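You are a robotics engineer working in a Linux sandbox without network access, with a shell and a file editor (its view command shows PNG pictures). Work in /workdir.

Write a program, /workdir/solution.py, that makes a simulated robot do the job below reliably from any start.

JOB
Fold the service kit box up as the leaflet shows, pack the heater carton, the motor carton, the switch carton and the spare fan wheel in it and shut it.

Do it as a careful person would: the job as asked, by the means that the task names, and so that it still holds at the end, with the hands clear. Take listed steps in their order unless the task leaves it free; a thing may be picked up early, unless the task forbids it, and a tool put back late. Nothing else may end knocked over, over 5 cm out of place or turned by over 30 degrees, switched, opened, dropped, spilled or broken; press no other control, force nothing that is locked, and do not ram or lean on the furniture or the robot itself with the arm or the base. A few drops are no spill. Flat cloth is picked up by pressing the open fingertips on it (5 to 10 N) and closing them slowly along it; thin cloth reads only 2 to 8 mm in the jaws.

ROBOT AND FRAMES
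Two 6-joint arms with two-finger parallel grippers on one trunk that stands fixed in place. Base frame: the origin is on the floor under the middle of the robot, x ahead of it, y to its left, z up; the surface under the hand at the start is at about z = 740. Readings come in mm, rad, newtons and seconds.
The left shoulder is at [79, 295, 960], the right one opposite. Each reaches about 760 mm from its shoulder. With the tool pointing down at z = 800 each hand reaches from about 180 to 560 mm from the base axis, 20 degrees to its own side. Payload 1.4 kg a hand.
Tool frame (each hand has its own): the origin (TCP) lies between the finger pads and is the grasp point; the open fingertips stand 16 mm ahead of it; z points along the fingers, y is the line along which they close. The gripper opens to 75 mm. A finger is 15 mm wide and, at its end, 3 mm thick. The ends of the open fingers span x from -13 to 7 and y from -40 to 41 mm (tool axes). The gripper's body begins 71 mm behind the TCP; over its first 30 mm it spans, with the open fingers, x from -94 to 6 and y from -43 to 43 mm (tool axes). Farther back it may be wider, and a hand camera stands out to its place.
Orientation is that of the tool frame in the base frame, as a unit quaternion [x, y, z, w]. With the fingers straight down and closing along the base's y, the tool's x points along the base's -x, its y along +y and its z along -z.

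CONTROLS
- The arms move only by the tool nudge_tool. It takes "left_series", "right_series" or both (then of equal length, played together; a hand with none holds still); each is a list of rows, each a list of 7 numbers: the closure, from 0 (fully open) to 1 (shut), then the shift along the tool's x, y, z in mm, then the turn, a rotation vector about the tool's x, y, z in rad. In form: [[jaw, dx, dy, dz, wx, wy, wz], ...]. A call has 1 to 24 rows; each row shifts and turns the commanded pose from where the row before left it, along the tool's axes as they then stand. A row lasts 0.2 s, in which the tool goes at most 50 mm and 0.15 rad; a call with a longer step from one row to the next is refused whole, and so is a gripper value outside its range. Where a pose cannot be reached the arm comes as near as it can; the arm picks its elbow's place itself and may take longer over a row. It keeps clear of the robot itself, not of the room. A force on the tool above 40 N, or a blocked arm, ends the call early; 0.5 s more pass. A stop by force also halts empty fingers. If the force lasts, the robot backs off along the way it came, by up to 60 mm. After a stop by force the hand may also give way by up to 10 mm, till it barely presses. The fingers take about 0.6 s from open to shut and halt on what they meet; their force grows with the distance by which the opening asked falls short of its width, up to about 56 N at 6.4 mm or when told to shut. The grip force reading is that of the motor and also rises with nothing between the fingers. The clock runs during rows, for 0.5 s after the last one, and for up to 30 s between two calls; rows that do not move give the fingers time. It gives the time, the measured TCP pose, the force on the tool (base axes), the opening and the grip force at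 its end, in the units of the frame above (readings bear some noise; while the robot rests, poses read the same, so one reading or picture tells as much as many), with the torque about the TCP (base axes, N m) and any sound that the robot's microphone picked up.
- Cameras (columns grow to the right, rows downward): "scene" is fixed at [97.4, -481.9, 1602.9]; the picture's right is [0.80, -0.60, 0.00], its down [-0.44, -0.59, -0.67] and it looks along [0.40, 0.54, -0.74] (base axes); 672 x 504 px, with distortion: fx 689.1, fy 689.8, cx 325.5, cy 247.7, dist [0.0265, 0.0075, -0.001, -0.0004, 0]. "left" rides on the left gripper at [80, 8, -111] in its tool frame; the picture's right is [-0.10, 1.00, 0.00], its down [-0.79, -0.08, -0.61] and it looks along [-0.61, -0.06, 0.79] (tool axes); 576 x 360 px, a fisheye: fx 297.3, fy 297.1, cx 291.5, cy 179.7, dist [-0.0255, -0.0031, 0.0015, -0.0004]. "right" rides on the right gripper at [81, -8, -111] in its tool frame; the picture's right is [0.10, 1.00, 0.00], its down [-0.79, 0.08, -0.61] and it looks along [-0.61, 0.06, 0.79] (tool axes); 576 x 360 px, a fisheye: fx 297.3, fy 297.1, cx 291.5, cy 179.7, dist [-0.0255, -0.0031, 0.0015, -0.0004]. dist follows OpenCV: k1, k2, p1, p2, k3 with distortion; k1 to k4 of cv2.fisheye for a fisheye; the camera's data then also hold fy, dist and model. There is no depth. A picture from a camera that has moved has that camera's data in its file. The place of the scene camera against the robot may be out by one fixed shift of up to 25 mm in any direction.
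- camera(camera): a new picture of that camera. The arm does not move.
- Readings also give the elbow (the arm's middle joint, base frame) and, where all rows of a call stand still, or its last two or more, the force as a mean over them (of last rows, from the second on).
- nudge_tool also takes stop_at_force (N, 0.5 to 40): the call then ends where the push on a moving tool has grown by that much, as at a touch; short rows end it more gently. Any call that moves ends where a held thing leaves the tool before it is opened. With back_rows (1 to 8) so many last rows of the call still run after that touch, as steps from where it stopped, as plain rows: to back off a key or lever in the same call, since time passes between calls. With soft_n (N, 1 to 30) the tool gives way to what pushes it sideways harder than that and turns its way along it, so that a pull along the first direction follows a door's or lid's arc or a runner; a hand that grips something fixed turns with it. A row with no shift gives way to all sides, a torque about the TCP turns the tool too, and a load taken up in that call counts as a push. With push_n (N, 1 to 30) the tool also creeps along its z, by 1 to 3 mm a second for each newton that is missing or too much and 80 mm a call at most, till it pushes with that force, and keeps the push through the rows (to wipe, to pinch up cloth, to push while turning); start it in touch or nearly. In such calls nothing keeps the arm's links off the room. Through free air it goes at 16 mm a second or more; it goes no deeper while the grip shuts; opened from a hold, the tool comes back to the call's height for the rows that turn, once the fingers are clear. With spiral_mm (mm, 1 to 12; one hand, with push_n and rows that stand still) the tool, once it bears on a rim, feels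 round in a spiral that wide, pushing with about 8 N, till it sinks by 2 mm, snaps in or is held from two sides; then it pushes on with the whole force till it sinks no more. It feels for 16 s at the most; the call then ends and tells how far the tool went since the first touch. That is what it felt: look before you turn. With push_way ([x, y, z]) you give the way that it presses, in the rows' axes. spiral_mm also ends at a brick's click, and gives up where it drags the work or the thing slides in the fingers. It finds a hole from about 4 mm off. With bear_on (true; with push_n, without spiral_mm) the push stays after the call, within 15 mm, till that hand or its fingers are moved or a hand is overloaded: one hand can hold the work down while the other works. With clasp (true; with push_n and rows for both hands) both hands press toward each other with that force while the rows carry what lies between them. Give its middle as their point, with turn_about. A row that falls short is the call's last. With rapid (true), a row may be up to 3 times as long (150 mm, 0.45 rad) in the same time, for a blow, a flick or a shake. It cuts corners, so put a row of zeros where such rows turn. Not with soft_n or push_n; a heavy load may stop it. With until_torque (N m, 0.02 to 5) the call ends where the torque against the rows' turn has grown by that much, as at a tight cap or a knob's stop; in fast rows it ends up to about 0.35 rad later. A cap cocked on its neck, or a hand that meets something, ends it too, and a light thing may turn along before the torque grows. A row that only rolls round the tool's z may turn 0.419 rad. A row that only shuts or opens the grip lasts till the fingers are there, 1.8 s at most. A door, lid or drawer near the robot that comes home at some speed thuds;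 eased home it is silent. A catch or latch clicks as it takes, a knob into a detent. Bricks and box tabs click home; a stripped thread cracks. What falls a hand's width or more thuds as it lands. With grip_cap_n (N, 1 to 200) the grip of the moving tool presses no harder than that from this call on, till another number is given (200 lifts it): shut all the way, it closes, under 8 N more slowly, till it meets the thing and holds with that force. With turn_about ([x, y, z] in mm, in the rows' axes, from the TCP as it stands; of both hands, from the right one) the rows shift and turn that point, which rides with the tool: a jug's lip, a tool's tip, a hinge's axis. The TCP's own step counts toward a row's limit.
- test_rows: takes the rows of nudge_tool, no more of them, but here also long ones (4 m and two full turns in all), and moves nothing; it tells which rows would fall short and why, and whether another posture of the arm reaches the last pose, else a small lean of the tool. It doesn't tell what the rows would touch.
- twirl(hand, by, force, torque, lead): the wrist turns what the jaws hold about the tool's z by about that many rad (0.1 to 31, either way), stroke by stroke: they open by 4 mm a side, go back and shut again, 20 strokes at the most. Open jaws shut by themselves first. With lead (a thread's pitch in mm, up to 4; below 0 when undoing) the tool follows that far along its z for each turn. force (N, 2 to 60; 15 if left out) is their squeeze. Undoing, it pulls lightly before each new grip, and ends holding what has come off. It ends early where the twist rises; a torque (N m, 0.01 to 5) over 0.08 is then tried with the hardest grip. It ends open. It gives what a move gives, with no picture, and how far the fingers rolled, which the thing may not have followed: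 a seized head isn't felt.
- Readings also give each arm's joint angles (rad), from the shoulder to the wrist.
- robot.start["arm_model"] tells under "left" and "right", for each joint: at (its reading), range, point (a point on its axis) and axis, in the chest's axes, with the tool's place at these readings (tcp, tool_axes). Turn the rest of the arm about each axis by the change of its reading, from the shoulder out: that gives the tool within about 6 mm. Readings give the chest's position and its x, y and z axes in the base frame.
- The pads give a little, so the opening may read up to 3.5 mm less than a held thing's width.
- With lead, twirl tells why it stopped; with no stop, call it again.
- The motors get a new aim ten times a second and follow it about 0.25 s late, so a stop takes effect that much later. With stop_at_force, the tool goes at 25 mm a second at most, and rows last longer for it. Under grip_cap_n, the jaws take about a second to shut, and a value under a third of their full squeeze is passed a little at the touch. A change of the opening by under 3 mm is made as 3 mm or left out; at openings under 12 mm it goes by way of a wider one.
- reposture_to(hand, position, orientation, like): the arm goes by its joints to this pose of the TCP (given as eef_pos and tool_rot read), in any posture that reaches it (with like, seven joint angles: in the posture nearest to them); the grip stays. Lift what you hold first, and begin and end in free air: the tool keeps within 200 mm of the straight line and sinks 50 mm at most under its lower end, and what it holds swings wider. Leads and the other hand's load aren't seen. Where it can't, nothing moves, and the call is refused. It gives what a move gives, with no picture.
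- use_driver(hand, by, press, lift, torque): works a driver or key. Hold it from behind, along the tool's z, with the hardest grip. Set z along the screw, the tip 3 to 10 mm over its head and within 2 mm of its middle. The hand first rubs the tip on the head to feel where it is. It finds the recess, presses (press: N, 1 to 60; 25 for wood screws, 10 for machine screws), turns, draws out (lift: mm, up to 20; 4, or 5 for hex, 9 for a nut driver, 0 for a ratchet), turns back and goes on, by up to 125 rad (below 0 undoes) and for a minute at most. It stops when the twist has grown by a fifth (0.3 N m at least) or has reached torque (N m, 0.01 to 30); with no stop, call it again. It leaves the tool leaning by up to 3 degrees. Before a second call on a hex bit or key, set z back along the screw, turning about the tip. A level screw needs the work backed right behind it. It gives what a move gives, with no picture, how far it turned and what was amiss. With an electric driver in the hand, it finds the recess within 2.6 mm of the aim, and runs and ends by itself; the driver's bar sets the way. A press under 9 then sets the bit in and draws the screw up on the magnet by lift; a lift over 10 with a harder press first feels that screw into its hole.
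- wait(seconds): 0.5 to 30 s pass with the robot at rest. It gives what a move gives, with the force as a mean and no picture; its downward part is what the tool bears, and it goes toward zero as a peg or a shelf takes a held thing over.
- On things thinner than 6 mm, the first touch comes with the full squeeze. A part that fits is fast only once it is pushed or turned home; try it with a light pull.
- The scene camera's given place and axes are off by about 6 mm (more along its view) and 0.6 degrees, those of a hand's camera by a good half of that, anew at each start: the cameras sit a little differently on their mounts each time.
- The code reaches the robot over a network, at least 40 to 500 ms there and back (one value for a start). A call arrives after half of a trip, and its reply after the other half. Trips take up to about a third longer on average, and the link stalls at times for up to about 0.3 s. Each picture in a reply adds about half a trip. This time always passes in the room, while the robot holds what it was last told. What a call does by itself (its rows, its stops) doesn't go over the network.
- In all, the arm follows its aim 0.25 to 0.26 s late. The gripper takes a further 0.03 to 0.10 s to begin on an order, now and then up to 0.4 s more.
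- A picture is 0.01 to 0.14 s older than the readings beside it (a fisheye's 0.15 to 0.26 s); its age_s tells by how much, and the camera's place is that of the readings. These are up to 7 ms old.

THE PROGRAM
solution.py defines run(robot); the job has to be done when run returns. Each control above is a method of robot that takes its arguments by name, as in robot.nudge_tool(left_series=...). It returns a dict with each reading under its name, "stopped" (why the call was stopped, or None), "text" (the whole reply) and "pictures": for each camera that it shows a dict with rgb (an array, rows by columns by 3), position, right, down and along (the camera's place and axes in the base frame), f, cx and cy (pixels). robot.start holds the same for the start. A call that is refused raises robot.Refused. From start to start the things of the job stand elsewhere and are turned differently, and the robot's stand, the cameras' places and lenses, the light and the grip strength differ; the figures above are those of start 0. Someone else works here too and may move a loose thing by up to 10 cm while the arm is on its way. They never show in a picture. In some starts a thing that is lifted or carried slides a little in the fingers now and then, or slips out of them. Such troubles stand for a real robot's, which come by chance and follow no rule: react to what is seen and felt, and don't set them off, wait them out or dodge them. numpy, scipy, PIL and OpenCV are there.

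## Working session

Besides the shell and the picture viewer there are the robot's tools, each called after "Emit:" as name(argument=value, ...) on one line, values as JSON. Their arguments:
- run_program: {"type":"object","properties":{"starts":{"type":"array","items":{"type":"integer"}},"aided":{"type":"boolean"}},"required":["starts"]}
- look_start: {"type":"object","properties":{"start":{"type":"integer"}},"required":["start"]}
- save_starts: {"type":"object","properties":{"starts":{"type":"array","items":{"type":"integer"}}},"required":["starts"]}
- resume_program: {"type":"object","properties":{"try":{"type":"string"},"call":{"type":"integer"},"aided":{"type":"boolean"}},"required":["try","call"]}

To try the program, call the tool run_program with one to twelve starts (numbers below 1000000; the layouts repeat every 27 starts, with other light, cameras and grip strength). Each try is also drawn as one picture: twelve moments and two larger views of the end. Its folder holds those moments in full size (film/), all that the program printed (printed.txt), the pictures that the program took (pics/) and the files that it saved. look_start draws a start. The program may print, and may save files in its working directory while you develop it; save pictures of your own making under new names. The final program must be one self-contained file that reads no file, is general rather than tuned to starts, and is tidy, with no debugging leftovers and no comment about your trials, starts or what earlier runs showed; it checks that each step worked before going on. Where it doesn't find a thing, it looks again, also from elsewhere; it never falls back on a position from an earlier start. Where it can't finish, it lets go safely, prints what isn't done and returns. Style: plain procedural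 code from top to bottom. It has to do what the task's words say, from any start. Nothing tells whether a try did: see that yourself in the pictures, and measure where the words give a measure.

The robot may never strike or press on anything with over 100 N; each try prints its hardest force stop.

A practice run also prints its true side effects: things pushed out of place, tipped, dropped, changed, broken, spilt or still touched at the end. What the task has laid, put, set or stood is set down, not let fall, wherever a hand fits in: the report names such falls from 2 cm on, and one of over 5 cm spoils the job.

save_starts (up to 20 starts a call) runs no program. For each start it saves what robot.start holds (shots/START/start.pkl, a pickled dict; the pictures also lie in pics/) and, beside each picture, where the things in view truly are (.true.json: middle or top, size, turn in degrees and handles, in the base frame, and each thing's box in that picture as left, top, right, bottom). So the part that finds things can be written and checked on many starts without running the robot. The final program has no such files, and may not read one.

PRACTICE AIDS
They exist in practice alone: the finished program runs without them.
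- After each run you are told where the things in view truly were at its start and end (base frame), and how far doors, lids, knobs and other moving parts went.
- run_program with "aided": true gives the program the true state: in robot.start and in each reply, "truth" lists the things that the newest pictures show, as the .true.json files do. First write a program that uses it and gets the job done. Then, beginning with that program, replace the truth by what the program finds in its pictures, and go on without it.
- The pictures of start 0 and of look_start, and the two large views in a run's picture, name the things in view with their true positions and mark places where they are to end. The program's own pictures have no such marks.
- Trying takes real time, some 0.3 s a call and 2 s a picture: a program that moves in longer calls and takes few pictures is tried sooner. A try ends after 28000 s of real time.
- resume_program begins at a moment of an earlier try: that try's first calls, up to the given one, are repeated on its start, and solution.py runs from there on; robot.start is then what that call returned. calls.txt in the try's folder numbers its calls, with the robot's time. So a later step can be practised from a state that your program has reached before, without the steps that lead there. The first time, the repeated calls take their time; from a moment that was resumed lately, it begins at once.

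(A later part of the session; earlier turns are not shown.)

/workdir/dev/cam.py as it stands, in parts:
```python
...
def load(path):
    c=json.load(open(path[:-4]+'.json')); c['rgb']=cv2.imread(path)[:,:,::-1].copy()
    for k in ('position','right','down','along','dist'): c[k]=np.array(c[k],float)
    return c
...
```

```bash
cd /workdir; cat dev/vis0.py dev/lib.py
```

```text
from scipy.ndimage import map_coordinates, gaussian_filter
MOUNT={'left':(np.array([[-0.0974,0.9952,0.0003],[-0.787,-0.0769,-0.6121],[-0.6092,-0.0598,0.7907]]).T,np.array([80.3,7.9,-110.6])),
 'right':(np.array([[0.0975,0.9952,0.0004],[-0.7867,0.0773,-0.6125],[-0.6096,0.0595,0.7905]]).T,np.array([80.5,-7.8,-111.6]))}
def finger_model():
    Z=np.array([15.,14,12,10,8,6,4,2,0,-3,-6,-10,-14,-18,-22,-26,-30,-35,-40,-45])
    T=np.array([2.4,2.6,3.0,3.3,3.7,4.0,4.4,4.7,5.1,5.6,6.2,6.9,8.4,10.1,11.8,13.4,15.1,17.2,19.3,21.3])
    T=(37.5+T)*(1+2.8/(148+(Z-16)*.79))-37.5
    ZF=np.array([10.,6,2,-2,-6,-10,-15,-20,-25,-30,-35,-40]); XF=np.array([-13.6,-16.9,-20.2,-22.7,-25.2,-27.7,-30.7,-34.0,-37.0,-40.1,-44.6,-48.1])+2.5
    P=[];Tn=[];N=[]
    for sg in (1,-1):
        for i,z in enumerate(Z): P.append([5,sg*(37.5+T[i]),z]); Tn.append([0,sg*np.gradient(T,Z)[i],1]); N.append([0,sg,0])
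        for i,z in enumerate(ZF): P.append([XF[i],sg*37.5,z]); Tn.append([np.gradient(XF,ZF)[i],0,1]); N.append([-1,0,0])
        for k in (1.4,1.7,2.): P.append([5,sg*(37.5+k),16]); Tn.append([0,1,0]); N.append([0,0,1])
    return np.array(P),np.array(Tn),np.array(N)
def calibrate(h,c):
    R0,p0=MOUNT[h]; R0=Ro.from_matrix(R0).as_matrix()
    P,Tn,N=finger_model(); im=c['rgb'].astype(np.float32); g=gaussian_filter(np.log(im.max(2)+10),0.6); lin=gaussian_filter(im.max(2),.5)
    f=lambda x,X:lens(c,(X-p0-x[3:])@(Ro.from_rotvec(x[:3]).as_matrix()@R0))
    def normals(x):
        u=f(x,P); t=f(x,P+Tn*.1)-u; n=np.c_[t[:,1],-t[:,0]]; n/=np.linalg.norm(n,axis=1)[:,None]; n*=np.sign(((f(x,P+N*.1)-u)*n).sum(1))[:,None]; return u,n
    best=-1e9; n=normals(np.zeros(6))[1]
    for a in np.arange(-12,12.1,1.5):
      for b in np.arange(-12,12.1,1.5):
        for d in (-6,0,6):
            y=np.r_[0,0,0,R0@[a,b,d]]; u=lens(c,(P-p0-y[3:])@R0); S=lambda q:map_coordinates(g,q.T[::-1],order=1)
            sc=np.clip(S(u+2.5*n)-S(u-2*n),-.5,.5).sum()
            if sc>best: best,x=sc,y
    for rg in (6,3,2):
        u,n=normals(x); s=np.arange(-rg,rg+.01,.1); smp=lambda d:map_coordinates(lin,[(u[:,1,None]+n[:,1,None]*(s+d)),(u[:,0,None]+n[:,0,None]*(s+d))],order=1)
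        sc=smp(.75)-smp(-.75); k=sc.argmax(1); good=(sc.max(1)>12)&(k>0)&(k<len(s)-1); tg=u+n*s[k][:,None]
        for it in range(4):
            r=((f(x,P)-tg)*n).sum(1); J=np.array([(((f(x+e,P)-tg)*n).sum(1)-r)/e.sum() for e in np.diag([1e-4]*3+[1e-2]*3)]).T
            w=good/(1+(r/(rg/4))**2)/.4**2; L=np.diag([1/.005**2]*3+[1/3.**2]*3)
            x=x-np.linalg.solve(J.T@(J*w[:,None])+L,J.T@(w*r)+L@x)
    return Ro.from_rotvec(x[:3]).as_matrix()@R0,p0+x[3:],(good&(abs(r)<1)).mean()
def outline(step=4,skip=()):
    P=[];N=[]
    polys=[np.array(v[3],np.float32) for v in PANELS.values()]
    for name,poly in list(zip(PANELS,polys))+[('slot',np.array(s,np.float32)) for s in SLOTS]:
        if name in skip: continue
        for a,b in zip(poly,np.roll(poly,-1,0)):
            L=np.linalg.norm(b-a)
            if L<8: continue
            n=np.array([b[1]-a[1],a[0]-b[0]])/L
            for t in (np.arange(int(L/step))+0.5)/int(L/step):
                p=a+(b-a)*t
                if name!='slot' and any(cv2.pointPolygonTest(q,tuple(map(float,p+n*d)),False)>=0 for q in polys for d in (1,4)): continue
                P.append([*p,3]);N.append([*n,0])
    return np.array(P,float),np.array(N,float)
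def flatfit(c,Rc,pc,PN,ranges=(25,12,6,3,3)):
    P0,N=PN
    im=c['rgb'].astype(np.float32); g=gaussian_filter(im[...,0],0.6); ok=gaussian_filter(im[...,0]-im[...,2]*1.15,1)
    for rg in ranges:
        P=P0.copy(); P[((pc-P)*N).sum(1)>0,2]=1.5
        f=lambda R,p,X:lens(c,(X-p)@R)
        u=f(Rc,pc,P); t=f(Rc,pc,P+np.cross(N,[0,0,1]))-u; n=np.c_[t[:,1],-t[:,0]]; n/=np.linalg.norm(n,axis=1)[:,None]; n*=np.sign(((f(Rc,pc,P+N)-u)*n).sum(1))[:,None]
        s=np.arange(-rg,rg+.01,.25); smp=lambda I,d:map_coordinates(I,[(u[:,1,None]+n[:,1,None]*(s+d)),(u[:,0,None]+n[:,0,None]*(s+d))],order=1,cval=0)
        sc=(smp(g,-.75)-smp(g,.75))*(smp(ok,-2.5)>20)*(smp(g,2.5)>0)
        k=sc.argmax(1); d=s[k]; good=(sc.max(1)>20)&(k>0)&(k<len(s)-1)&(smp(im[...,1]-im[...,0],4)[np.arange(len(k)),k]>10)
        tg=u+n*d[:,None]
        for it in range(5):
            r=((f(Rc,pc,P)-tg)*n).sum(1); J=[]
            for j in range(6):
                e=np.zeros(6); e[j]=1e-3 if j<3 else 1e-1
                J.append((((f(Ro.from_rotvec(e[:3]).as_matrix()@Rc,pc+e[3:],P)-tg)*n).sum(1)-r)/e[j])
            J=np.array(J).T; w=good/(1+(r/(rg/4))**2)
            x=-np.linalg.solve(J.T@(J*w[:,None])+np.diag([100]*3+[.01]*3),J.T@(w*r)); Rc=Ro.from_rotvec(x[:3]).as_matrix()@Rc; pc=pc+x[3:]
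    return Rc,pc,good,r
KP=np.array([80,80,80,10,10,10.])
import json, os
from scipy.optimize import least_squares
class S: pass
HANDS=('left','right'); UP=np.array([0,0,1.]); EX=np.array([1.,0,0]); EY=np.array([0,1.,0]); TABLE=740.
def log(*a): print(*a,file=S.log); S.log.flush()
def keep(r):
    if r.get('truth') is not None: S.truth={t['name'].replace('service kit box ',''):t for t in r['truth']}
def read(h): return np.array(S.r[h+'_eef_pos'],float),Ro.from_quat(S.r[h+'_tool_rot']).as_matrix()
def true_of(h,q,cal):
    p,R=fk(h,q+cal[:6])[:2]; return p+cal[6:],R
def now(h): return true_of(h,ik(h,*read(h))[0],S.cal[h])
def joints(h,p,R): return ik(h,p-S.cal[h][6:],R)[0]-S.cal[h][:6]
def opening(h): return S.r[h+'_opening']
def short(n): return ''.join(w[0] for w in n.split())+(n[-2] if n.endswith('wall') else '')
def status(tag):
    b=S.truth.get('service kit box',{})
    ang=' '.join(f"{short(n)}={t['now']:.0f}" for n,t in S.truth.items() if 'now' in t and abs(t['now'])>0.6 and abs(t['now']-S.shown.get(n,0))>.6)
    S.shown.update({n:t['now'] for n,t in S.truth.items() if 'now' in t and abs(t['now']-S.shown.get(n,0))>.6})
    o,B=S.box
    hs=' '.join(f"{h[0]}:{np.round(B.T@(now(h)[0]+16*now(h)[1][:,2]-o)).astype(int).tolist()} e{np.round(B.T@(now(h)[0]-S.want[h][0])).astype(int).tolist()} F{np.round(B.T@S.r[h+'_force']).astype(int).tolist()} o{opening(h):.0f} g{S.r[h+'_finger_force']:.0f}" for h in S.show).replace(', ',',')
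    bx=f"{' '.join(str(int(x)) for x in b.get('centre',[]))} y{b.get('yaw',0):.0f} t{b.get('tilt')}"
    ex=[l for l in S.r['text'].split('\n') if not l.startswith(('time_s','left_','right_','chest','left joints allow','right joints allow','stopped in row','stops so far'))]
    log(f"#{S.n} {tag} {hs} | {bx if bx!=S.bx else ''} {ang}"+(f" STOP {S.r['stopped'][:160]}" if S.r['stopped'] else '')+''.join('\n      >> '+l for l in ex)); S.bx=bx
def call(name,**kw):
    r=getattr(S.robot,name)(**kw); S.n+=1; keep(r)
    if name not in('camera','test_rows'): S.r=r
    return r
def way(p,R,w=None,F=None,at=None): return (np.array(p,float),R,w,F,at)
def inbox(p,R,w=None,F=None,at=None):
    o,B=S.box; return way(o+B@p,B@R,w,None if F is None else B@F,None if at is None else o+B@at)
def command(h,t):
    p,R,w,F,at=t; q=joints(h,p,R)
    if F is not None:
        at=p+16*R[:,2] if at is None else at
        q=q+jac(h,q+S.cal[h][:6],at-S.cal[h][6:]).T@np.r_[F[:3],F[3:] if len(F)>3 else (0,0,0)]/KP
    return fk(h,q)[:2]
def move(tag='',step=25,turn=0.12,**kw):
    ways={h:kw.pop(h) for h in HANDS if h in kw}
    ways={h:([w] if isinstance(w,tuple) else w) for h,w in ways.items()}
    m=max(len(w) for w in ways.values()); rows={h:[] for h in ways}; poses={h:[] for h in ways}
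    cur={h:(*S.cmd[h],S.jaw[h]) for h in ways}
    for i in range(m):
        seg={}; n=1
        for h,w in ways.items():
            t=w[min(i,len(w)-1)]; p,R,j=cur[h]; S.want[h]=t
            t=(*command(h,t),j if t[2] is None else float(np.clip(1-t[2]/75,0,1)))
            v=Ro.from_matrix(R.T@t[1]).as_rotvec(); seg[h]=(t,v)
            n=max(n,int(np.ceil(np.linalg.norm(t[0]-p)/step-1e-6)),int(np.ceil(np.linalg.norm(v)/turn-1e-6)))
        for h,(t,v) in seg.items():
            p,R,j=cur[h]; Rk=R
            for k in range(1,n+1):
                rows[h].append([float(x) for x in (np.clip(j+(t[2]-j)*k/n,0,1),*(Rk.T@(t[0]-p)/n),*(v/n))]); Rk=R@Ro.from_rotvec(v*k/n).as_matrix()
                poses[h].append((p+(t[0]-p)*k/n,Rk))
            cur[h]=t
    for h in ways:
        mg=min(margin(h,*q) for q in poses[h])
        if mg<0.02: log('   MARGIN',tag,h,round(mg,2),np.round(ik(h,*min(poses[h],key=lambda q:margin(h,*q)))[0],2))
    N=len(next(iter(rows.values())))
    for a in range(0,N,24):
        r=call('nudge_tool',**{h+'_series':rows[h][a:a+24] for h in ways},**kw)
        for h in ways:
            e=min(a+24,N)-1; S.cmd[h]=poses[h][e]; S.jaw[h]=rows[h][e][0]
        if r['stopped'] or 'out of reach' in r['text']:
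            status(tag); dump(); raise RuntimeError('stopped')
    status(tag)
def swing(tag,step=40,**ways):
    out={}
    for h,t in ways.items():
        q0=joints(h,*S.want[h][:2]); q1=joints(h,*t[:2]); out[h]=[way(*true_of(h,q0+(q1-q0)*k/6,S.cal[h]),t[2]) for k in range(1,7)]
    move(tag,step=step,turn=.145,**out)
def wait(s=0.5,tag='wait'): call('wait',seconds=s); status(tag)
def pic(c): return call('camera',camera=c)['pictures'][c]
KEEP=('cal','mount','cmd','jaw','want','box','ang','n','shown','F','K','items')
def dump(name=None):
    pickle.dump({k:getattr(S,k,None) for k in KEEP},open(f'state_{name or S.n}.pkl','wb')); log('   DUMP',name,S.n)
def begin(robot,state=None):
    S.robot=robot; S.r=robot.start; S.log=open('log.txt','w'); S.n=0; S.truth={}; S.show=HANDS; S.shown={}; S.bx=''; keep(S.r)
    if state:
        for k,v in pickle.loads(state).items(): setattr(S,k,v)
        return
    S.cal={h:np.zeros(9) for h in HANDS}; S.cmd={h:read(h) for h in HANDS}; S.jaw={h:0. for h in HANDS}; S.want={h:way(*read(h)) for h in HANDS}; S.mount={}; S.ang={}
    for h in HANDS:
        R,p,q=calibrate(h,robot.start['pictures'][h]); S.mount[h]=(R,p); log(h,np.round(p-MOUNT[h][1],1),round(q,2))
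    b=S.truth['service kit box']; S.box=(np.array([*b['centre'][:2],TABLE]),rot(UP,b['yaw']))
def look(h,skip=(),ranges=(25,12,6,3,3)):
    c=pic(h); o,B=S.box; Rm,pm=S.mount[h]; p,R=now(h)
    Rc,pc,good,r=flatfit(c,B.T@R@Rm,B.T@(p+R@pm-o),outline(skip=skip),ranges)
    Rb=Rc@Rm.T; pb=pc-Rb@pm; B=R@Rb.T; S.box=(p-B@pb,B); w=opening(h)/2
    log('   look',h[0],good.sum(),round(np.median(abs(r[good])),2),'tips',*[np.round(pb+Rb@[0,s*w,16],1).tolist() for s in (1,-1)],'box',np.round(S.box[0],1),np.round(np.degrees(B[:2,2]),1),round(np.degrees(np.arctan2(B[1,0],B[0,0])),1))
    return pb,Rb
def home(h,w=75): return way([300,330*SIDE[h],930],frame(-UP,-EX),w)
def pointing(h,p,lean,side=0,roll=0):
    rad=unit([p[0]-60,p[1]-300*SIDE[h],0]); return frame(-UP+rad*np.tan(np.radians(lean))+np.cross(UP,rad)*np.tan(np.radians(side)),rot(UP,roll)@-rad)
def calibrate_arms():
    seen=[]; o0,B0=S.box
    swing('home',left=home('left'),right=home('right'))
    for h in HANDS:
        S.show=(h,); mid=o0+B0@[0,55,0]
        for lean,side,roll,z in ((10,0,0,150),(30,25,-60,100),(5,-25,60,100),(35,-10,20,70)):
            p=mid+[0,50*SIDE[h],z]; R=pointing(h,p,lean,side*SIDE[h],roll*SIDE[h])
            while margin(h,p,R)<.15: p=p-unit([p[0]-60,p[1]-300*SIDE[h],0])*10
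            swing('cal',**{h:way(p,R)}); seen.append((h,ik(h,*read(h))[0],*look(h)))
        swing('home',**{h:home(h)})
    def res(x):
        o=o0+[x[0],x[1],0]; B=Ro.from_rotvec(UP*x[2]).as_matrix()@B0; r=[x[3:]/np.tile([.02,.02,.02,.05,.05,.05,12,12,5],2)]
        for h,q,pb,Rb in seen:
            p,R=true_of(h,q,x[3:].reshape(2,9)[HANDS.index(h)]); r+=[(o+B@pb-p)/1.,Ro.from_matrix(B@Rb@R.T).as_rotvec()/.005]
        for h,cal in zip(HANDS,x[3:].reshape(2,9)):
            p,R=home(h)[:2]; r.append((true_of(h,ik(h,p,R)[0],cal)[0]-p)/5)
        return np.concatenate(r)
    s=least_squares(res,np.zeros(21),x_scale='jac'); x=s.x
    S.cal=dict(zip(HANDS,x[3:].reshape(2,9))); S.box=(o0+[x[0],x[1],0],Ro.from_rotvec(UP*x[2]).as_matrix()@B0)
    for h in HANDS: S.want[h]=way(*true_of(h,ik(h,*S.cmd[h])[0],S.cal[h])); log(h,np.round(np.degrees(S.cal[h][:6]),1),np.round(S.cal[h][6:],1))
    log('cal rms',round(np.sqrt(np.mean(s.fun[18:]**2)),2),np.round(x[:3],2))
def tip(p,R,w=None,F=None): return way(np.asarray(p,float)-16*R[:,2],R,w,F)
def tip_now(h): p,R=now(h); return p+16*R[:,2]
def drag(o1,yaw1):
    o,B=S.box; yaw0=np.degrees(np.arctan2(B[1,0],B[0,0])); d=(yaw1-yaw0+180)%360-180
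    spots={S.F:np.array([0,-45,3.]),S.K:np.array([0,165,3.])}; S.show=HANDS
    def spot(h,t,z=0):
        p=o+(o1-o)*t+rot(UP,yaw0+d*t+1e-9)@spots[h]; p[2]=TABLE+3+z; return p
    at=lambda h,p,P=0,shift=0:tip(p+shift,pointing(h,p,25),0,-UP*P)
    swing('over',**{h:at(h,spot(h,0,70)) for h in HANDS}); move('down',**{h:at(h,spot(h,0,14)) for h in HANDS})
    move('press',step=4,**{h:[at(h,spot(h,0,0)),at(h,spot(h,0,0),5)] for h in HANDS})
    for h in HANDS: spots[h]=rot(UP,-yaw0+1e-9)@(tip_now(h)-o)
    n=int(max(np.linalg.norm(o1-o),abs(d)*2)/20)+1
    move('drag',step=8,**{h:[at(h,spot(h,k/n),5) for k in range(1,n+1)] for h in HANDS}); shift={h:np.zeros(3) for h in HANDS}
    for i in range(4):
        e={h:(spot(h,1)-tip_now(h))*[1,1,0] for h in HANDS}
        if max(map(np.linalg.norm,e.values()))<4: break
        for h in HANDS: shift[h]+=e[h]
        move('more',step=6,**{h:at(h,spot(h,1),5,shift[h]) for h in HANDS})
    move('lift',step=8,**{h:[at(h,tip_now(h),5),at(h,tip_now(h)),at(h,tip_now(h)+UP*15)] for h in HANDS})
    move('up',**{h:at(h,tip_now(h)+UP*70) for h in HANDS})
    S.box=(o1,rot(UP,yaw1))
def hinge(name):
    _,pt,ax,poly=PANELS[name]; ax=np.array([*ax,0.]); out=np.cross(UP,ax)
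    return np.array([*pt,1.5]),ax,out,max(np.array([[*q,0] for q in poly])@out)-np.array([*pt,0])@out
```

```bash
cd /workdir; cat dev/ops.py dev/e1.py dev/mk.sh dev/plan.py dev/p2.py dev/sheet.py
```

```text
def scoop_pose(name,at,R0,a,tilt,w,P,dz=0,wc=None):
    """finger A's tip `a` inside the crease, the hand tilted about it"""
    c,ax,out,L=hinge(name); A=np.array([*at,3.+dz])-out*a; T=rot(ax,tilt+1e-9); R=T@R0
    return inbox(A+T@out*w/2-16*R[:,2],R,w if wc is None else wc,-UP*P,A)
def scoop_shape(L,a,phi,up):
    """tilt and opening with the panel's edge `up` above finger B's tip"""
    f=np.radians(phi); v=np.array([a+L*np.cos(f)+1.5*np.sin(f),L*np.sin(f)-1.5*np.cos(f)-1.5]); d=np.linalg.norm(v)
    return np.degrees(np.arctan2(v[1],v[0])-np.arcsin(up/d)),np.sqrt(d*d-up*up)
def fold_flat(h,name,at,lean,flip,skip):
    c,ax,out,L=hinge(name); R0=rot(out,lean)@frame(-UP,flip*ax); S.show=(h,); a=66-L
    P=lambda *x,**k:scoop_pose(name,at,R0,*x,**k)
    swing('over',**{h:P(a,0,75,0,80)}); look(h,skip)
    move('near',step=12,**{h:P(a,-3,75,0,18)}); look(h,skip)
    move('down',step=4,**{h:[P(a,-3,75,0,1),P(a,-3,75,20)]}); pb,Rb=look(h,skip)
    a=(np.array([*at,0])-(pb+16*Rb[:,2]-out*opening(h)/2))@out; log('   a',a)
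    move('close',step=2,grip_cap_n=18,**{h:[P(a,-2,a+L,20),P(a,-1,a+L,20,wc=a+L-3)]})
    for f0 in (15,35,52):
        ws=[]
        for f in np.linspace(f0-12,f0,3):
            t,w=scoop_shape(L,a,f,0); ws.append(P(a,t,w,20,wc=w-5))
        move(f'f{f0}',step=5,turn=.05,**{h:ws})
    pic(h)
    move('open',step=5,turn=.05,**{h:[P(a,t,w,20,wc=w),P(a,t-8,75,14),P(a,-1,75,14)]}); pb,Rb=look(h,skip)
    a=(np.array([*at,0])-(pb+16*Rb[:,2]-out*opening(h)/2))@out; log('   a',a)
    rest=S.truth[TRUE[name]]['now']; up=L*np.sin(np.radians(rest))-3
    t,w=scoop_shape(L,a,rest,up); move('close',step=2,**{h:[P(a,t,w,20),P(a,t,w,20,wc=w-4)]})
    for f0 in (45,62,80):
        ws=[]
        for f in np.linspace(f0-12,f0,3):
            t,w=scoop_shape(L,a,f,up); ws.append(P(a,t,w,20,wc=w-5))
        move(f'f{f0}',step=5,turn=.05,**{h:ws})
    pic(h)
    move('upright',step=5,turn=.06,**{h:[P(a,t/2,(w+a+8)/2,16),P(a,0,a+8,12)]}); pic(h)
    move('vice',step=3,grip_cap_n=30,**{h:[P(a,0,a+3,4),P(1.5,0,3,0,3,wc=0)]}); pic(h)
    for f in (100,110,118):
        T=rot(ax,f-90); R=T@R0; H=np.array([*at,1.5])
        move(f'f{f}',step=5,turn=.05,**{h:inbox(H+T@UP*5-16*R[:,2],R,0,-UP*4)})
    pic(h); wait(1)
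    move('let go',step=5,turn=.06,**{h:[inbox(H+UP*8-16*R0[:,2],R0,0),inbox(H+UP*8-16*R0[:,2],R0,40),inbox(H+UP*8-16*R0[:,2],R0,50)]})
    move('up',**{h:inbox(H+UP*80-16*R0[:,2],R0,75)}); pic(h); wait(1)
TRUE={'sideR':'right side','sideL':'left side','flap':'lid flap','wingR':'right lid wing','wingL':'left lid wing'}
def run(robot):
    begin(robot); S.F,S.K='left','right'
    calibrate_arms(); drag(np.array([400,55,TABLE]),182); look('left'); swing('home',right=home('right')); dump('flat')
    fold_flat('left','sideL',(-86.5,-10),-20,-1,('sideL','fearL','bearL')); dump('sideL')
#!/bin/bash
# mk.sh exp.py [RUN state]  : builds solution.py; with RUN and state name embeds that state for resume_program
cd /workdir; cat dev/kin.py dev/cam.py dev/box.py dev/vis0.py dev/lib.py dev/ops.py > solution.py
if [ -n "$2" ]; then python3 - $2 $3 >> solution.py <<'P'
import sys,glob,pickle
d=glob.glob(f'runs/{int(sys.argv[1]):03d}_*')[0]; b=open(f'{d}/state_{sys.argv[2]}.pkl','rb').read(); print('STATE=',repr(b)); print(d[5:],'call',pickle.loads(b)['n'],file=sys.stderr)
P
else echo "STATE=None" >> solution.py; fi
cat $1 >> solution.py; python3 -c "import ast;ast.parse(open('solution.py').read())"
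import sys; sys.path.insert(0,'/workdir/dev')
from kin import *; from box import *
UP=np.array([0,0,1.])
def poses(ang):
    T={'floor':(np.eye(3),np.zeros(3))}
    for n,(par,pt,ax,_) in PANELS.items():
        if par:
            R=rot([*ax,0],ang.get(n,0)); c=np.array([*pt,1.5]); T[n]=(T[par][0]@R,T[par][1]+T[par][0]@(c-R@c))
    return T
def handpts(w):
    P=[]
    for s in (1,-1):
        for z,t,x0 in [(16,3,-7),(8,4.5,-13),(0,6,-18),(-10,7.5,-25),(-20,12,-31),(-30,16,-38),(-40,20,-46),(-50,24,-56),(-64,24,-70)]:
            for x in np.linspace(x0,5,max(2,int((5-x0)/10)+1)):
                P+= [(x,s*w/2,z),(x,s*(w/2+t*(1 if x>-10 else .7)),z)]
    for x in np.linspace(-94,6,8):
        for y in np.linspace(-52,52,7): P+=[(x,y,-71),(x,y,-101)]
    for z in (-120,-145,-170,-195):
        for a in np.arange(0,6.28,.5): P.append((-44+36*np.cos(a),36*np.sin(a),z))
    for x in (10,30,50): P.append((x,0,-125))
    for d in np.array([[i,j,k] for i in(-1,0,1) for j in(-1,0,1) for k in(-1,0,1)]): P.append(np.array([88,0,-121])+d*[20,26,20])
    return np.array(P,float)
def polydist(q,poly):
    poly=np.array(poly,float); a=poly; b=np.roll(poly,-1,0); d=b-a
    t=np.clip(((q[:,None]-a)*d).sum(2)/(d*d).sum(1),0,1); e=np.linalg.norm(q[:,None]-a-t[...,None]*d,axis=2).min(1)
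    cr=((a[:,1]>q[:,None,1])!=(b[:,1]>q[:,None,1]))&(q[:,None,0]<a[:,0]+(q[:,None,1]-a[:,1])*d[:,0]/np.where(d[:,1]==0,1,d[:,1]))
    return np.where(cr.sum(1)%2==1,0,e)
def clear(p,R,w,ang,skip=(),tipfree=0):
    H=handpts(w); H=H[H[:,2]<=16-tipfree]; P=p+H@R.T; out={'table':P[:,2].min()}
    for n,(Rn,tn) in poses(ang).items():
        if n in skip: continue
        q=(P-tn)@Rn; out[n]=np.hypot(polydist(q[:,:2],PANELS[n][3]),q[:,2]-1.5).min()-1.5
    k=min(out,key=out.get); return out[k],k
def world(cx,cy,yaw): return np.array([cx,cy,740.]),rot(UP,yaw)
def marg(h,W,seq):
    o,B=W; m=9;why=''
    for p,R in seq:
        q,res,J=ik(h,o+B@p,B@R); v=np.r_[np.minimum(q-LO,HI-q),res/100,(min(j[0] for j in J[2:])-170)/200]
        if v.min()<m: m=v.min(); why='123456rb'[v.argmin()]
    return m,why
if __name__=='__main__':
    for cx,cy,yaw in [(400,0,180),(420,0,180),(420,50,180),(420,100,180),(440,50,180),(420,50,160),(420,50,200)]:
        W=world(cx,cy,yaw); print(cx,cy,yaw)
        for s,name in ((1,'near'),(-1,'far')):
            out=np.array([s,0,0.]); ax=np.cross(out,UP)
            for h in ('left','right'):
                row=[]
                for l in (0,10,20,30,40):
                    best=(-9,'')
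                    for f in (1,-1):
                        y=1 if h=='left' else -1
                        R0=rot([1,0,0],y*l)@frame(-UP,[0,f,0]); seq=[]
                        for th,w,a in ((-4,72,64),(15,70,64),(36,64,64),(0,4,85),(28,4,85)):
                            R=rot(ax,th)@R0; seq.append((np.array([s*a,0,3])+rot(ax,th)@out*w/2-R[:,2]*16,R))
                        m,why=marg(h,W,seq); best=max(best,(m,why+'+-'[f<0]))
                    row.append(f'{best[0]:5.2f}{best[1]}')
                print('  ',name,h[0],*row)
from plan import *
def gripR(name,beta,f):
    _,pt,ax,poly=PANELS[name]; ax=np.array([*ax,0.]); out=np.cross(UP,ax)
    z=-out*np.cos(np.radians(beta))+ax*np.sin(np.radians(beta))
    return np.array([np.cross(f*UP,z),f*UP,z]).T
def twist(name,pt,beta,f,angs,base):
    seq=[]
    for a in angs:
        Rn,tn=poses({**base,name:a})[name]; seq.append((tn+Rn@[*pt,1.5],Rn@gripR(name,beta,f)))
    return seq
def scan(name,pt,angs,base,W,betas,w=40):
    out=[]
    for h in ('left','right'):
        res=[]
        for b in betas:
            for f in (1,-1):
                seq=twist(name,pt,b,f,angs,base); m,why=marg(h,W,seq)
                if m>-.5:
                    cl=min(clear(p,R,3,{**base,name:a},skip=(name,)) for (p,R),a in zip(seq,angs))
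                    if cl[0]>1: res.append((round(m,2),why,b,f,round(cl[0]),cl[1]))
        out.append(h[0]+' '+' | '.join(' '.join(map(str,r)) for r in sorted(res)[::-1][:2]))
    print('  ',name,'   '.join(out))
if __name__=='__main__':
  for cx,cy,yaw in [(400,40,180),(400,40,195),(400,0,180),(400,0,195),(390,40,210)]:
    W=world(cx,cy,yaw); print(cx,cy,yaw)
    base={'sideR':90,'sideL':90}
    for e,sy in (('fear',-1),('bear',1)):
        for n,s in (('R',1),('L',-1)):
            scan(e+n,(s*122,sy*100),(15,45,80,112),base,W,range(-120,121,10))
    base.update(fearR=90,fearL=90,bearR=90,bearL=90,front=90,top=90,inner=90,back=66)
    for n,s in (('R',1),('L',-1)): scan('wing'+n,(s*108,205),(25,55,90,122),base,W,range(-100,101,10))
    base.update(wingR=100,wingL=100)
    for x in (-45,0,45): scan('flap',(x,272),(25,55,90,122),base,W,range(-100,101,10))
import sys,glob,cv2,numpy as np,os
# sheet.py run cols scale [pattern or indices...]
d=sorted(glob.glob(f'/workdir/runs/{int(sys.argv[1]):03d}_*'))[0]; cols=int(sys.argv[2]); sc=float(sys.argv[3])
fs=[f for f in sorted(glob.glob(d+'/pics/*.png'),key=lambda f:int(os.path.basename(f).split('_')[0])) if not os.path.basename(f).startswith('000')]
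if len(sys.argv)>4:
    a=sys.argv[4]
    if a=='film': fs=sorted(glob.glob(d+'/film/*.png')); a=sys.argv[5] if len(sys.argv)>5 else ':'
    if a in('left','right','scene'): fs=[f for f in fs if a in os.path.basename(f)]; a=sys.argv[5] if len(sys.argv)>5 else ':'
    fs=eval(f'fs[{a}]') if ':' in a else [fs[int(i)] for i in a.split(',')]
ims=[]
for f in fs:
    im=cv2.imread(f); im=cv2.resize(im,None,fx=sc,fy=sc,interpolation=cv2.INTER_AREA if sc<1 else cv2.INTER_CUBIC)
    im=(255*(im/255.)**0.75).astype(np.uint8)
    cv2.putText(im,os.path.basename(f)[:-4],(5,16),0,0.55,(0,255,255),2); ims.append(im)
h=max(i.shape[0] for i in ims); w=max(i.shape[1] for i in ims)
W=np.zeros((h*((len(ims)+cols-1)//cols),w*cols,3),np.uint8)
for k,i in enumerate(ims): W[h*(k//cols):h*(k//cols)+i.shape[0],w*(k%cols):w*(k%cols)+i.shape[1]]=i
cv2.imwrite('/workdir/v/s.png',W); print(len(fs),W.shape)
```

```bash
cd /workdir; cat runs/017*/log.txt; ls runs; ls start0 start0/pics; python3 dev/sheet.py 17 3 0.8 left 5:
```

```text
left [0.4 0.6 5.5] 0.96
right [ 3.3 -1.6 -0.1] 0.96
#1 home l:[167,-305,175] e[0,-1,1] F[-3,-1,2] o75 g0 r:[76,349,175] e[1,-1,1] F[-2,-1,1] o75 g0 | 423 6 741 y172 t0 
#2 cal l:[6,8,135] e[2,1,1] F[9,-6,-1] o75 g0 |  
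   look l 218 0.25 tips [-9.8, -25.0, 132.7] [27.8, 39.7, 131.4] box [423.8   3.3 742.7] [0.8 0.5] 169.8
#4 cal l:[1,2,81] e[1,-1,-4] F[-2,2,-1] o75 g0 |  
   look l 184 0.22 tips [-29.6, 1.7, 104.9] [30.3, 2.5, 59.9] box [423.2   5.4 741.1] [ 1.1 -0.5] 169.6
#6 cal l:[11,11,86] e[0,0,2] F[-8,2,0] o75 g0 |  
   look l 193 0.24 tips [25.7, -17.4, 74.4] [-9.3, 45.8, 94.3] box [423.5   5.6 742.8] [-0.6  1.8] 170.7
#8 cal l:[-1,12,52] e[-1,-2,-2] F[2,-1,1] o75 g0 |  
   look l 204 0.25 tips [-2.5, -22.1, 40.2] [8.4, 46.3, 68.7] box [427.3   6.7 740.4] [-0.7  0.1] 170.1
#10 home l:[178,-295,175] e[-1,1,-1] F[-1,1,-1] o75 g0 |  
#11 cal r:[-8,105,135] e[2,1,1] F[6,6,-1] o75 g0 |  
   look r 207 0.24 tips [19.0, 70.7, 136.5] [-24.4, 131.7, 134.7] box [422.4  -1.  736.8] [0.3 1.6] 174.2
#13 cal r:[-12,101,85] e[0,0,-2] F[-1,-2,1] o75 g0 |  
   look r 180 0.26 tips [19.0, 106.9, 59.7] [-41.8, 102.9, 103.2] box [424.4   1.7 738.8] [-0.1  2.4] 173.9
#15 cal r:[1,98,83] e[0,0,1] F[0,-1,0] o75 g0 |  
   look r 210 0.24 tips [-16.8, 64.5, 100.1] [11.5, 129.4, 75.5] box [420.4   1.5 735.2] [0.6 1.8] 173.5
#17 cal r:[-11,95,57] e[1,0,-2] F[4,2,0] o75 g0 |  
   look r 115 0.11 tips [0.0, 65.1, 75.9] [-19.0, 130.6, 45.1] box [423.3   4.  731.4] [0.1 2.1] 173.1
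#19 home r:[83,350,169] e[1,-3,-1] F[-1,-1,-1] o75 g0 |  
left [ 0.1 -0.3  0.7 -0.3  1.3  2.6] [ 1.4 -1.9 -1.1]
right [ 0.6  0.   0.  -1.3  1.5 -1.1] [-3.9 -0.7  0.1]
cal rms 0.94 [2.42 0.85 0.01]
#20 over l:[2,-47,74] e[2,-2,1] F[4,-3,0] o0 g45 r:[-2,166,76] e[-2,1,3] F[1,2,-1] o0 g45 |  
#21 down l:[-2,-46,20] e[-1,-1,3] F[-1,1,2] o0 g46 r:[0,165,20] e[0,0,3] F[0,0,2] o0 g44 |  
#22 press l:[1,-47,3] e[1,-2,0] F[2,-1,5] o0 g46 r:[2,166,3] e[2,1,0] F[-1,1,5] o0 g44 |  
#23 drag l:[35,-84,3] e[-5,6,0] F[-2,2,2] o0 g46 r:[7,137,4] e[1,16,1] F[-2,2,4] o0 g44 | 413 30 742 y176 t0 
#24 more l:[41,-92,3] e[-4,4,-1] F[-1,1,3] o0 g46 r:[7,127,4] e[2,23,1] F[1,3,7] o0 g44 | 411 38 742 y177 t0 
#25 more l:[42,-92,2] e[-2,3,-1] F[1,1,4] o0 g46 r:[7,126,3] e[2,29,0] F[5,8,11] o0 g44 |  
#26 more l:[43,-93,3] e[0,1,-1] F[1,0,4] o0 g46 r:[7,125,3] e[3,33,1] F[4,9,11] o0 g44 | 411 39 742 y177 t0 
#27 more l:[43,-92,2] e[3,-1,-1] F[1,-1,4] o0 g46 r:[7,124,3] e[3,37,1] F[1,8,11] o0 g44 |  
#28 lift l:[45,-93,14] e[2,-1,-3] F[0,0,-3] o0 g46 r:[7,127,16] e[1,3,-2] F[-3,-4,-3] o0 g45 |  
#29 up l:[47,-93,80] e[2,-1,-4] F[3,-3,-1] o0 g46 r:[9,128,84] e[1,0,-2] F[2,2,0] o0 g44 |  
   look l 268 0.23 tips [25.7, -63.7, 81.8] [25.7, -63.7, 81.8] box [412.8  41.2 737.6] [ 0.5 -0.2] 177.4
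#31 home l:[26,-63,82] e[2,-1,-4] F[1,-1,-2] o0 g46 r:[98,373,176] e[0,-2,-1] F[-2,0,-1] o75 g0 |  
   DUMP flat 31
#32 over l:[-106,-10,85] e[1,0,2] F[5,-2,-1] o75 g0 |  
   look l 163 0.24 tips [-143.3, -10.6, 83.0] [-68.4, -10.3, 81.9] box [412.3  40.5 740.7] [0.8 0.2] 177.4
#34 near l:[-106,-9,22] e[0,1,3] F[-8,4,-1] o75 g0 |  
   look l 146 0.25 tips [-143.6, -10.5, 19.2] [-68.8, -10.7, 23.0] box [412.5  38.7 741.3] [0.5 0.3] 177.6
#37 down l:[-106,-13,-1] e[0,-3,-2] F[5,0,20] o74 g0 | 411 39 741 y177 t0 
   look l 119 0.26 tips [-146.1, -8.7, 2.0] [-71.7, -10.1, 4.7] box [410.2  41.9 737.3] [ 0.8 -0.2] 178.0
   a 14.872181015947035
#39 close l:[-106,-10,4] e[-3,0,2] F[0,0,20] o63 g12 | 412 39 741 y177 t0 ls=2
#40 f15 l:[-104,-8,9] e[-1,2,1] F[-4,1,19] o60 g9 |  ls=14
#41 f35 l:[-97,-10,13] e[3,0,-2] F[-2,2,19] o56 g0 |  ls=2
#42 f52 l:[-102,-7,26] e[-7,3,5] F[0,1,1] o53 g0 | 413 39 742 y177 t0  STOP stopped in row 8 (left hand): the arm was blocked (hand on something outside); the commanded pose is now the measured one
   DUMP None 42
003_start0
004_start5
005_start5
006_start1
007_start1
008_start5
009_start5
010_start0
011_start0
012_start0
013_start0
014_start5
015_start26
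016_start5
017_start5
start0:
pics

start0/pics:
000_left.json
000_left.png
000_right.json
000_right.png
000_scene.json
000_scene.png
3 (288, 1383, 3)
```

View /workdir/start0/pics/000_scene.png

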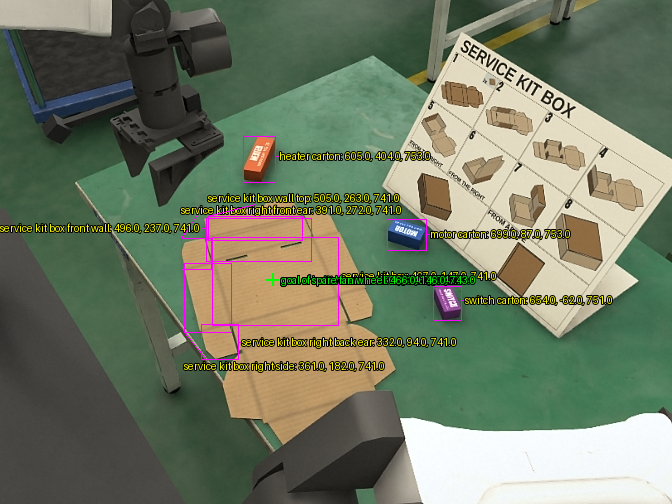

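```bash
cd /workdir; ls -lat v | head -40; python3 -c "
import json
t=json.load(open('shots/5/pics/000_scene.true.json'))
t=t.get('things',t)
for x in t: print(json.dumps(x)[:420])
"
```

```text
total 17708
-rw-r--r-- 1 agent agent  543020 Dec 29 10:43 s.png
-rw-r--r-- 1 agent agent 3351023 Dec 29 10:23 a.png
drwxr-xr-x 8 agent agent    4096 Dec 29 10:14 ..
drwxr-xr-x 2 agent agent    4096 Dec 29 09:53 .
-rw-r--r-- 1 agent agent 1513906 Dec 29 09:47 leaf.png
-rw-r--r-- 1 agent agent 4140070 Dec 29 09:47 sc2.png
-rw-r--r-- 1 agent agent 4251693 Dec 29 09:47 sc1.png
-rw-r--r-- 1 agent agent 4312213 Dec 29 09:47 sc0.png
{"name": "service kit box", "centre": [423.0, 6.0, 741.0], "size": [173.0, 138.0, 3.0], "yaw": 172.0, "tilt": 0, "foot_top_z": [740.0, 743.0], "box": [171, 238, 267, 338]}
{"name": "heater carton", "centre": [442.0, 275.0, 753.0], "size": [100.0, 34.0, 26.0], "yaw": 2.0, "tilt": 0, "foot_top_z": [740.0, 766.0]}
{"name": "service kit box inside", "top": [422.0, 4.0, 743.0], "size": [146.0, 101.0], "yaw": 172.0}
{"name": "motor carton", "centre": [692.0, 149.0, 753.0], "size": [58.0, 32.0, 26.0], "yaw": -20.0, "tilt": 0, "foot_top_z": [740.0, 766.0], "box": [262, 153, 294, 179]}
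{"name": "switch carton", "centre": [465.0, -357.0, 751.0], "size": [48.0, 28.0, 22.0], "yaw": -180.0, "tilt": 0, "foot_top_z": [740.0, 762.0], "box": [339, 404, 375, 441]}
{"name": "spare fan wheel", "centre": [513.0, -282.0, 748.0], "size": [42.0, 42.0, 16.0], "yaw": -163.0, "tilt": 0, "foot_top_z": [740.0, 756.0], "box": [334, 353, 362, 384]}
{"name": "service kit box right side", "centre": [312.0, 20.0, 741.0], "moves": "turns", "axis": [0.13, 0.99, 0.0], "pivot": [337.0, 17.0, 741.0], "now": 0.0, "shut_open": [90.0, 0.0], "box": [123, 289, 178, 350]}
{"name": "service kit box right front ear", "centre": [325.0, 114.0, 741.0], "handles": [[332.0, 136.0, 741.0]], "moves": "turns", "axis": [0.99, -0.13, 0.0], "pivot": [320.0, 85.0, 741.0], "now": -0.0, "shut_open": [90.0, 0.0], "box": [116, 273, 128, 291]}
{"name": "service kit box right lid wing", "centre": [299.0, -165.0, 741.0], "handles": [[283.0, -174.0, 741.0]], "moves": "turns", "axis": [0.13, 0.99, 0.0], "pivot": [318.0, -165.0, 741.0], "now": 0.0, "shut_open": [90.0, 0.0], "box": [183, 362, 225, 427]}
{"name": "service kit box right back ear", "centre": [300.0, -72.0, 741.0], "handles": [[302.0, -94.0, 741.0]], "moves": "turns", "axis": [-0.99, 0.13, 0.0], "pivot": [303.0, -45.0, 741.0], "now": 0.0, "shut_open": [90.0, 0.0], "box": [152, 336, 189, 374]}
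{"name": "service kit box lid", "centre": [399.0, -175.0, 741.0], "moves": "turns", "axis": [-0.99, 0.13, 0.0], "pivot": [407.0, -112.0, 741.0], "now": -0.0, "shut_open": [90.0, 0.0], "box": [192, 312, 317, 425]}
{"name": "service kit box back wall", "centre": [410.0, -87.0, 741.0], "moves": "turns", "axis": [-0.99, 0.13, 0.0], "pivot": [414.0, -63.0, 741.0], "now": -0.0, "shut_open": [90.0, 0.0], "box": [179, 290, 281, 360]}
{"name": "service kit box front wall", "centre": [435.0, 99.0, 741.0], "moves": "turns", "axis": [0.99, -0.13, 0.0], "pivot": [432.0, 74.0, 741.0], "now": -0.0, "shut_open": [90.0, 0.0], "box": [203, 220, 233, 249]}
{"name": "service kit box wall top", "centre": [439.0, 126.0, 741.0], "moves": "turns", "axis": [0.99, -0.13, 0.0], "pivot": [438.0, 123.0, 741.0], "now": -0.0, "shut_open": [90.0, 0.0], "box": [202, 219, 220, 229]}
{"name": "service kit box lid flap", "centre": [388.0, -258.0, 741.0], "handles": [[386.0, -271.0, 741.0]], "moves": "turns", "axis": [-0.99, 0.13, 0.0], "pivot": [390.0, -238.0, 741.0], "now": 0.0, "shut_open": [90.0, 0.0], "box": [230, 372, 321, 441]}
{"name": "service kit box inner wall", "centre": [442.0, 153.0, 741.0], "handles": [[444.0, 169.0, 741.0]], "moves": "turns", "axis": [0.99, -0.13, 0.0], "pivot": [439.0, 129.0, 741.0], "now": -0.0, "shut_open": [90.0, 0.0], "box": [192, 203, 219, 226]}
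```

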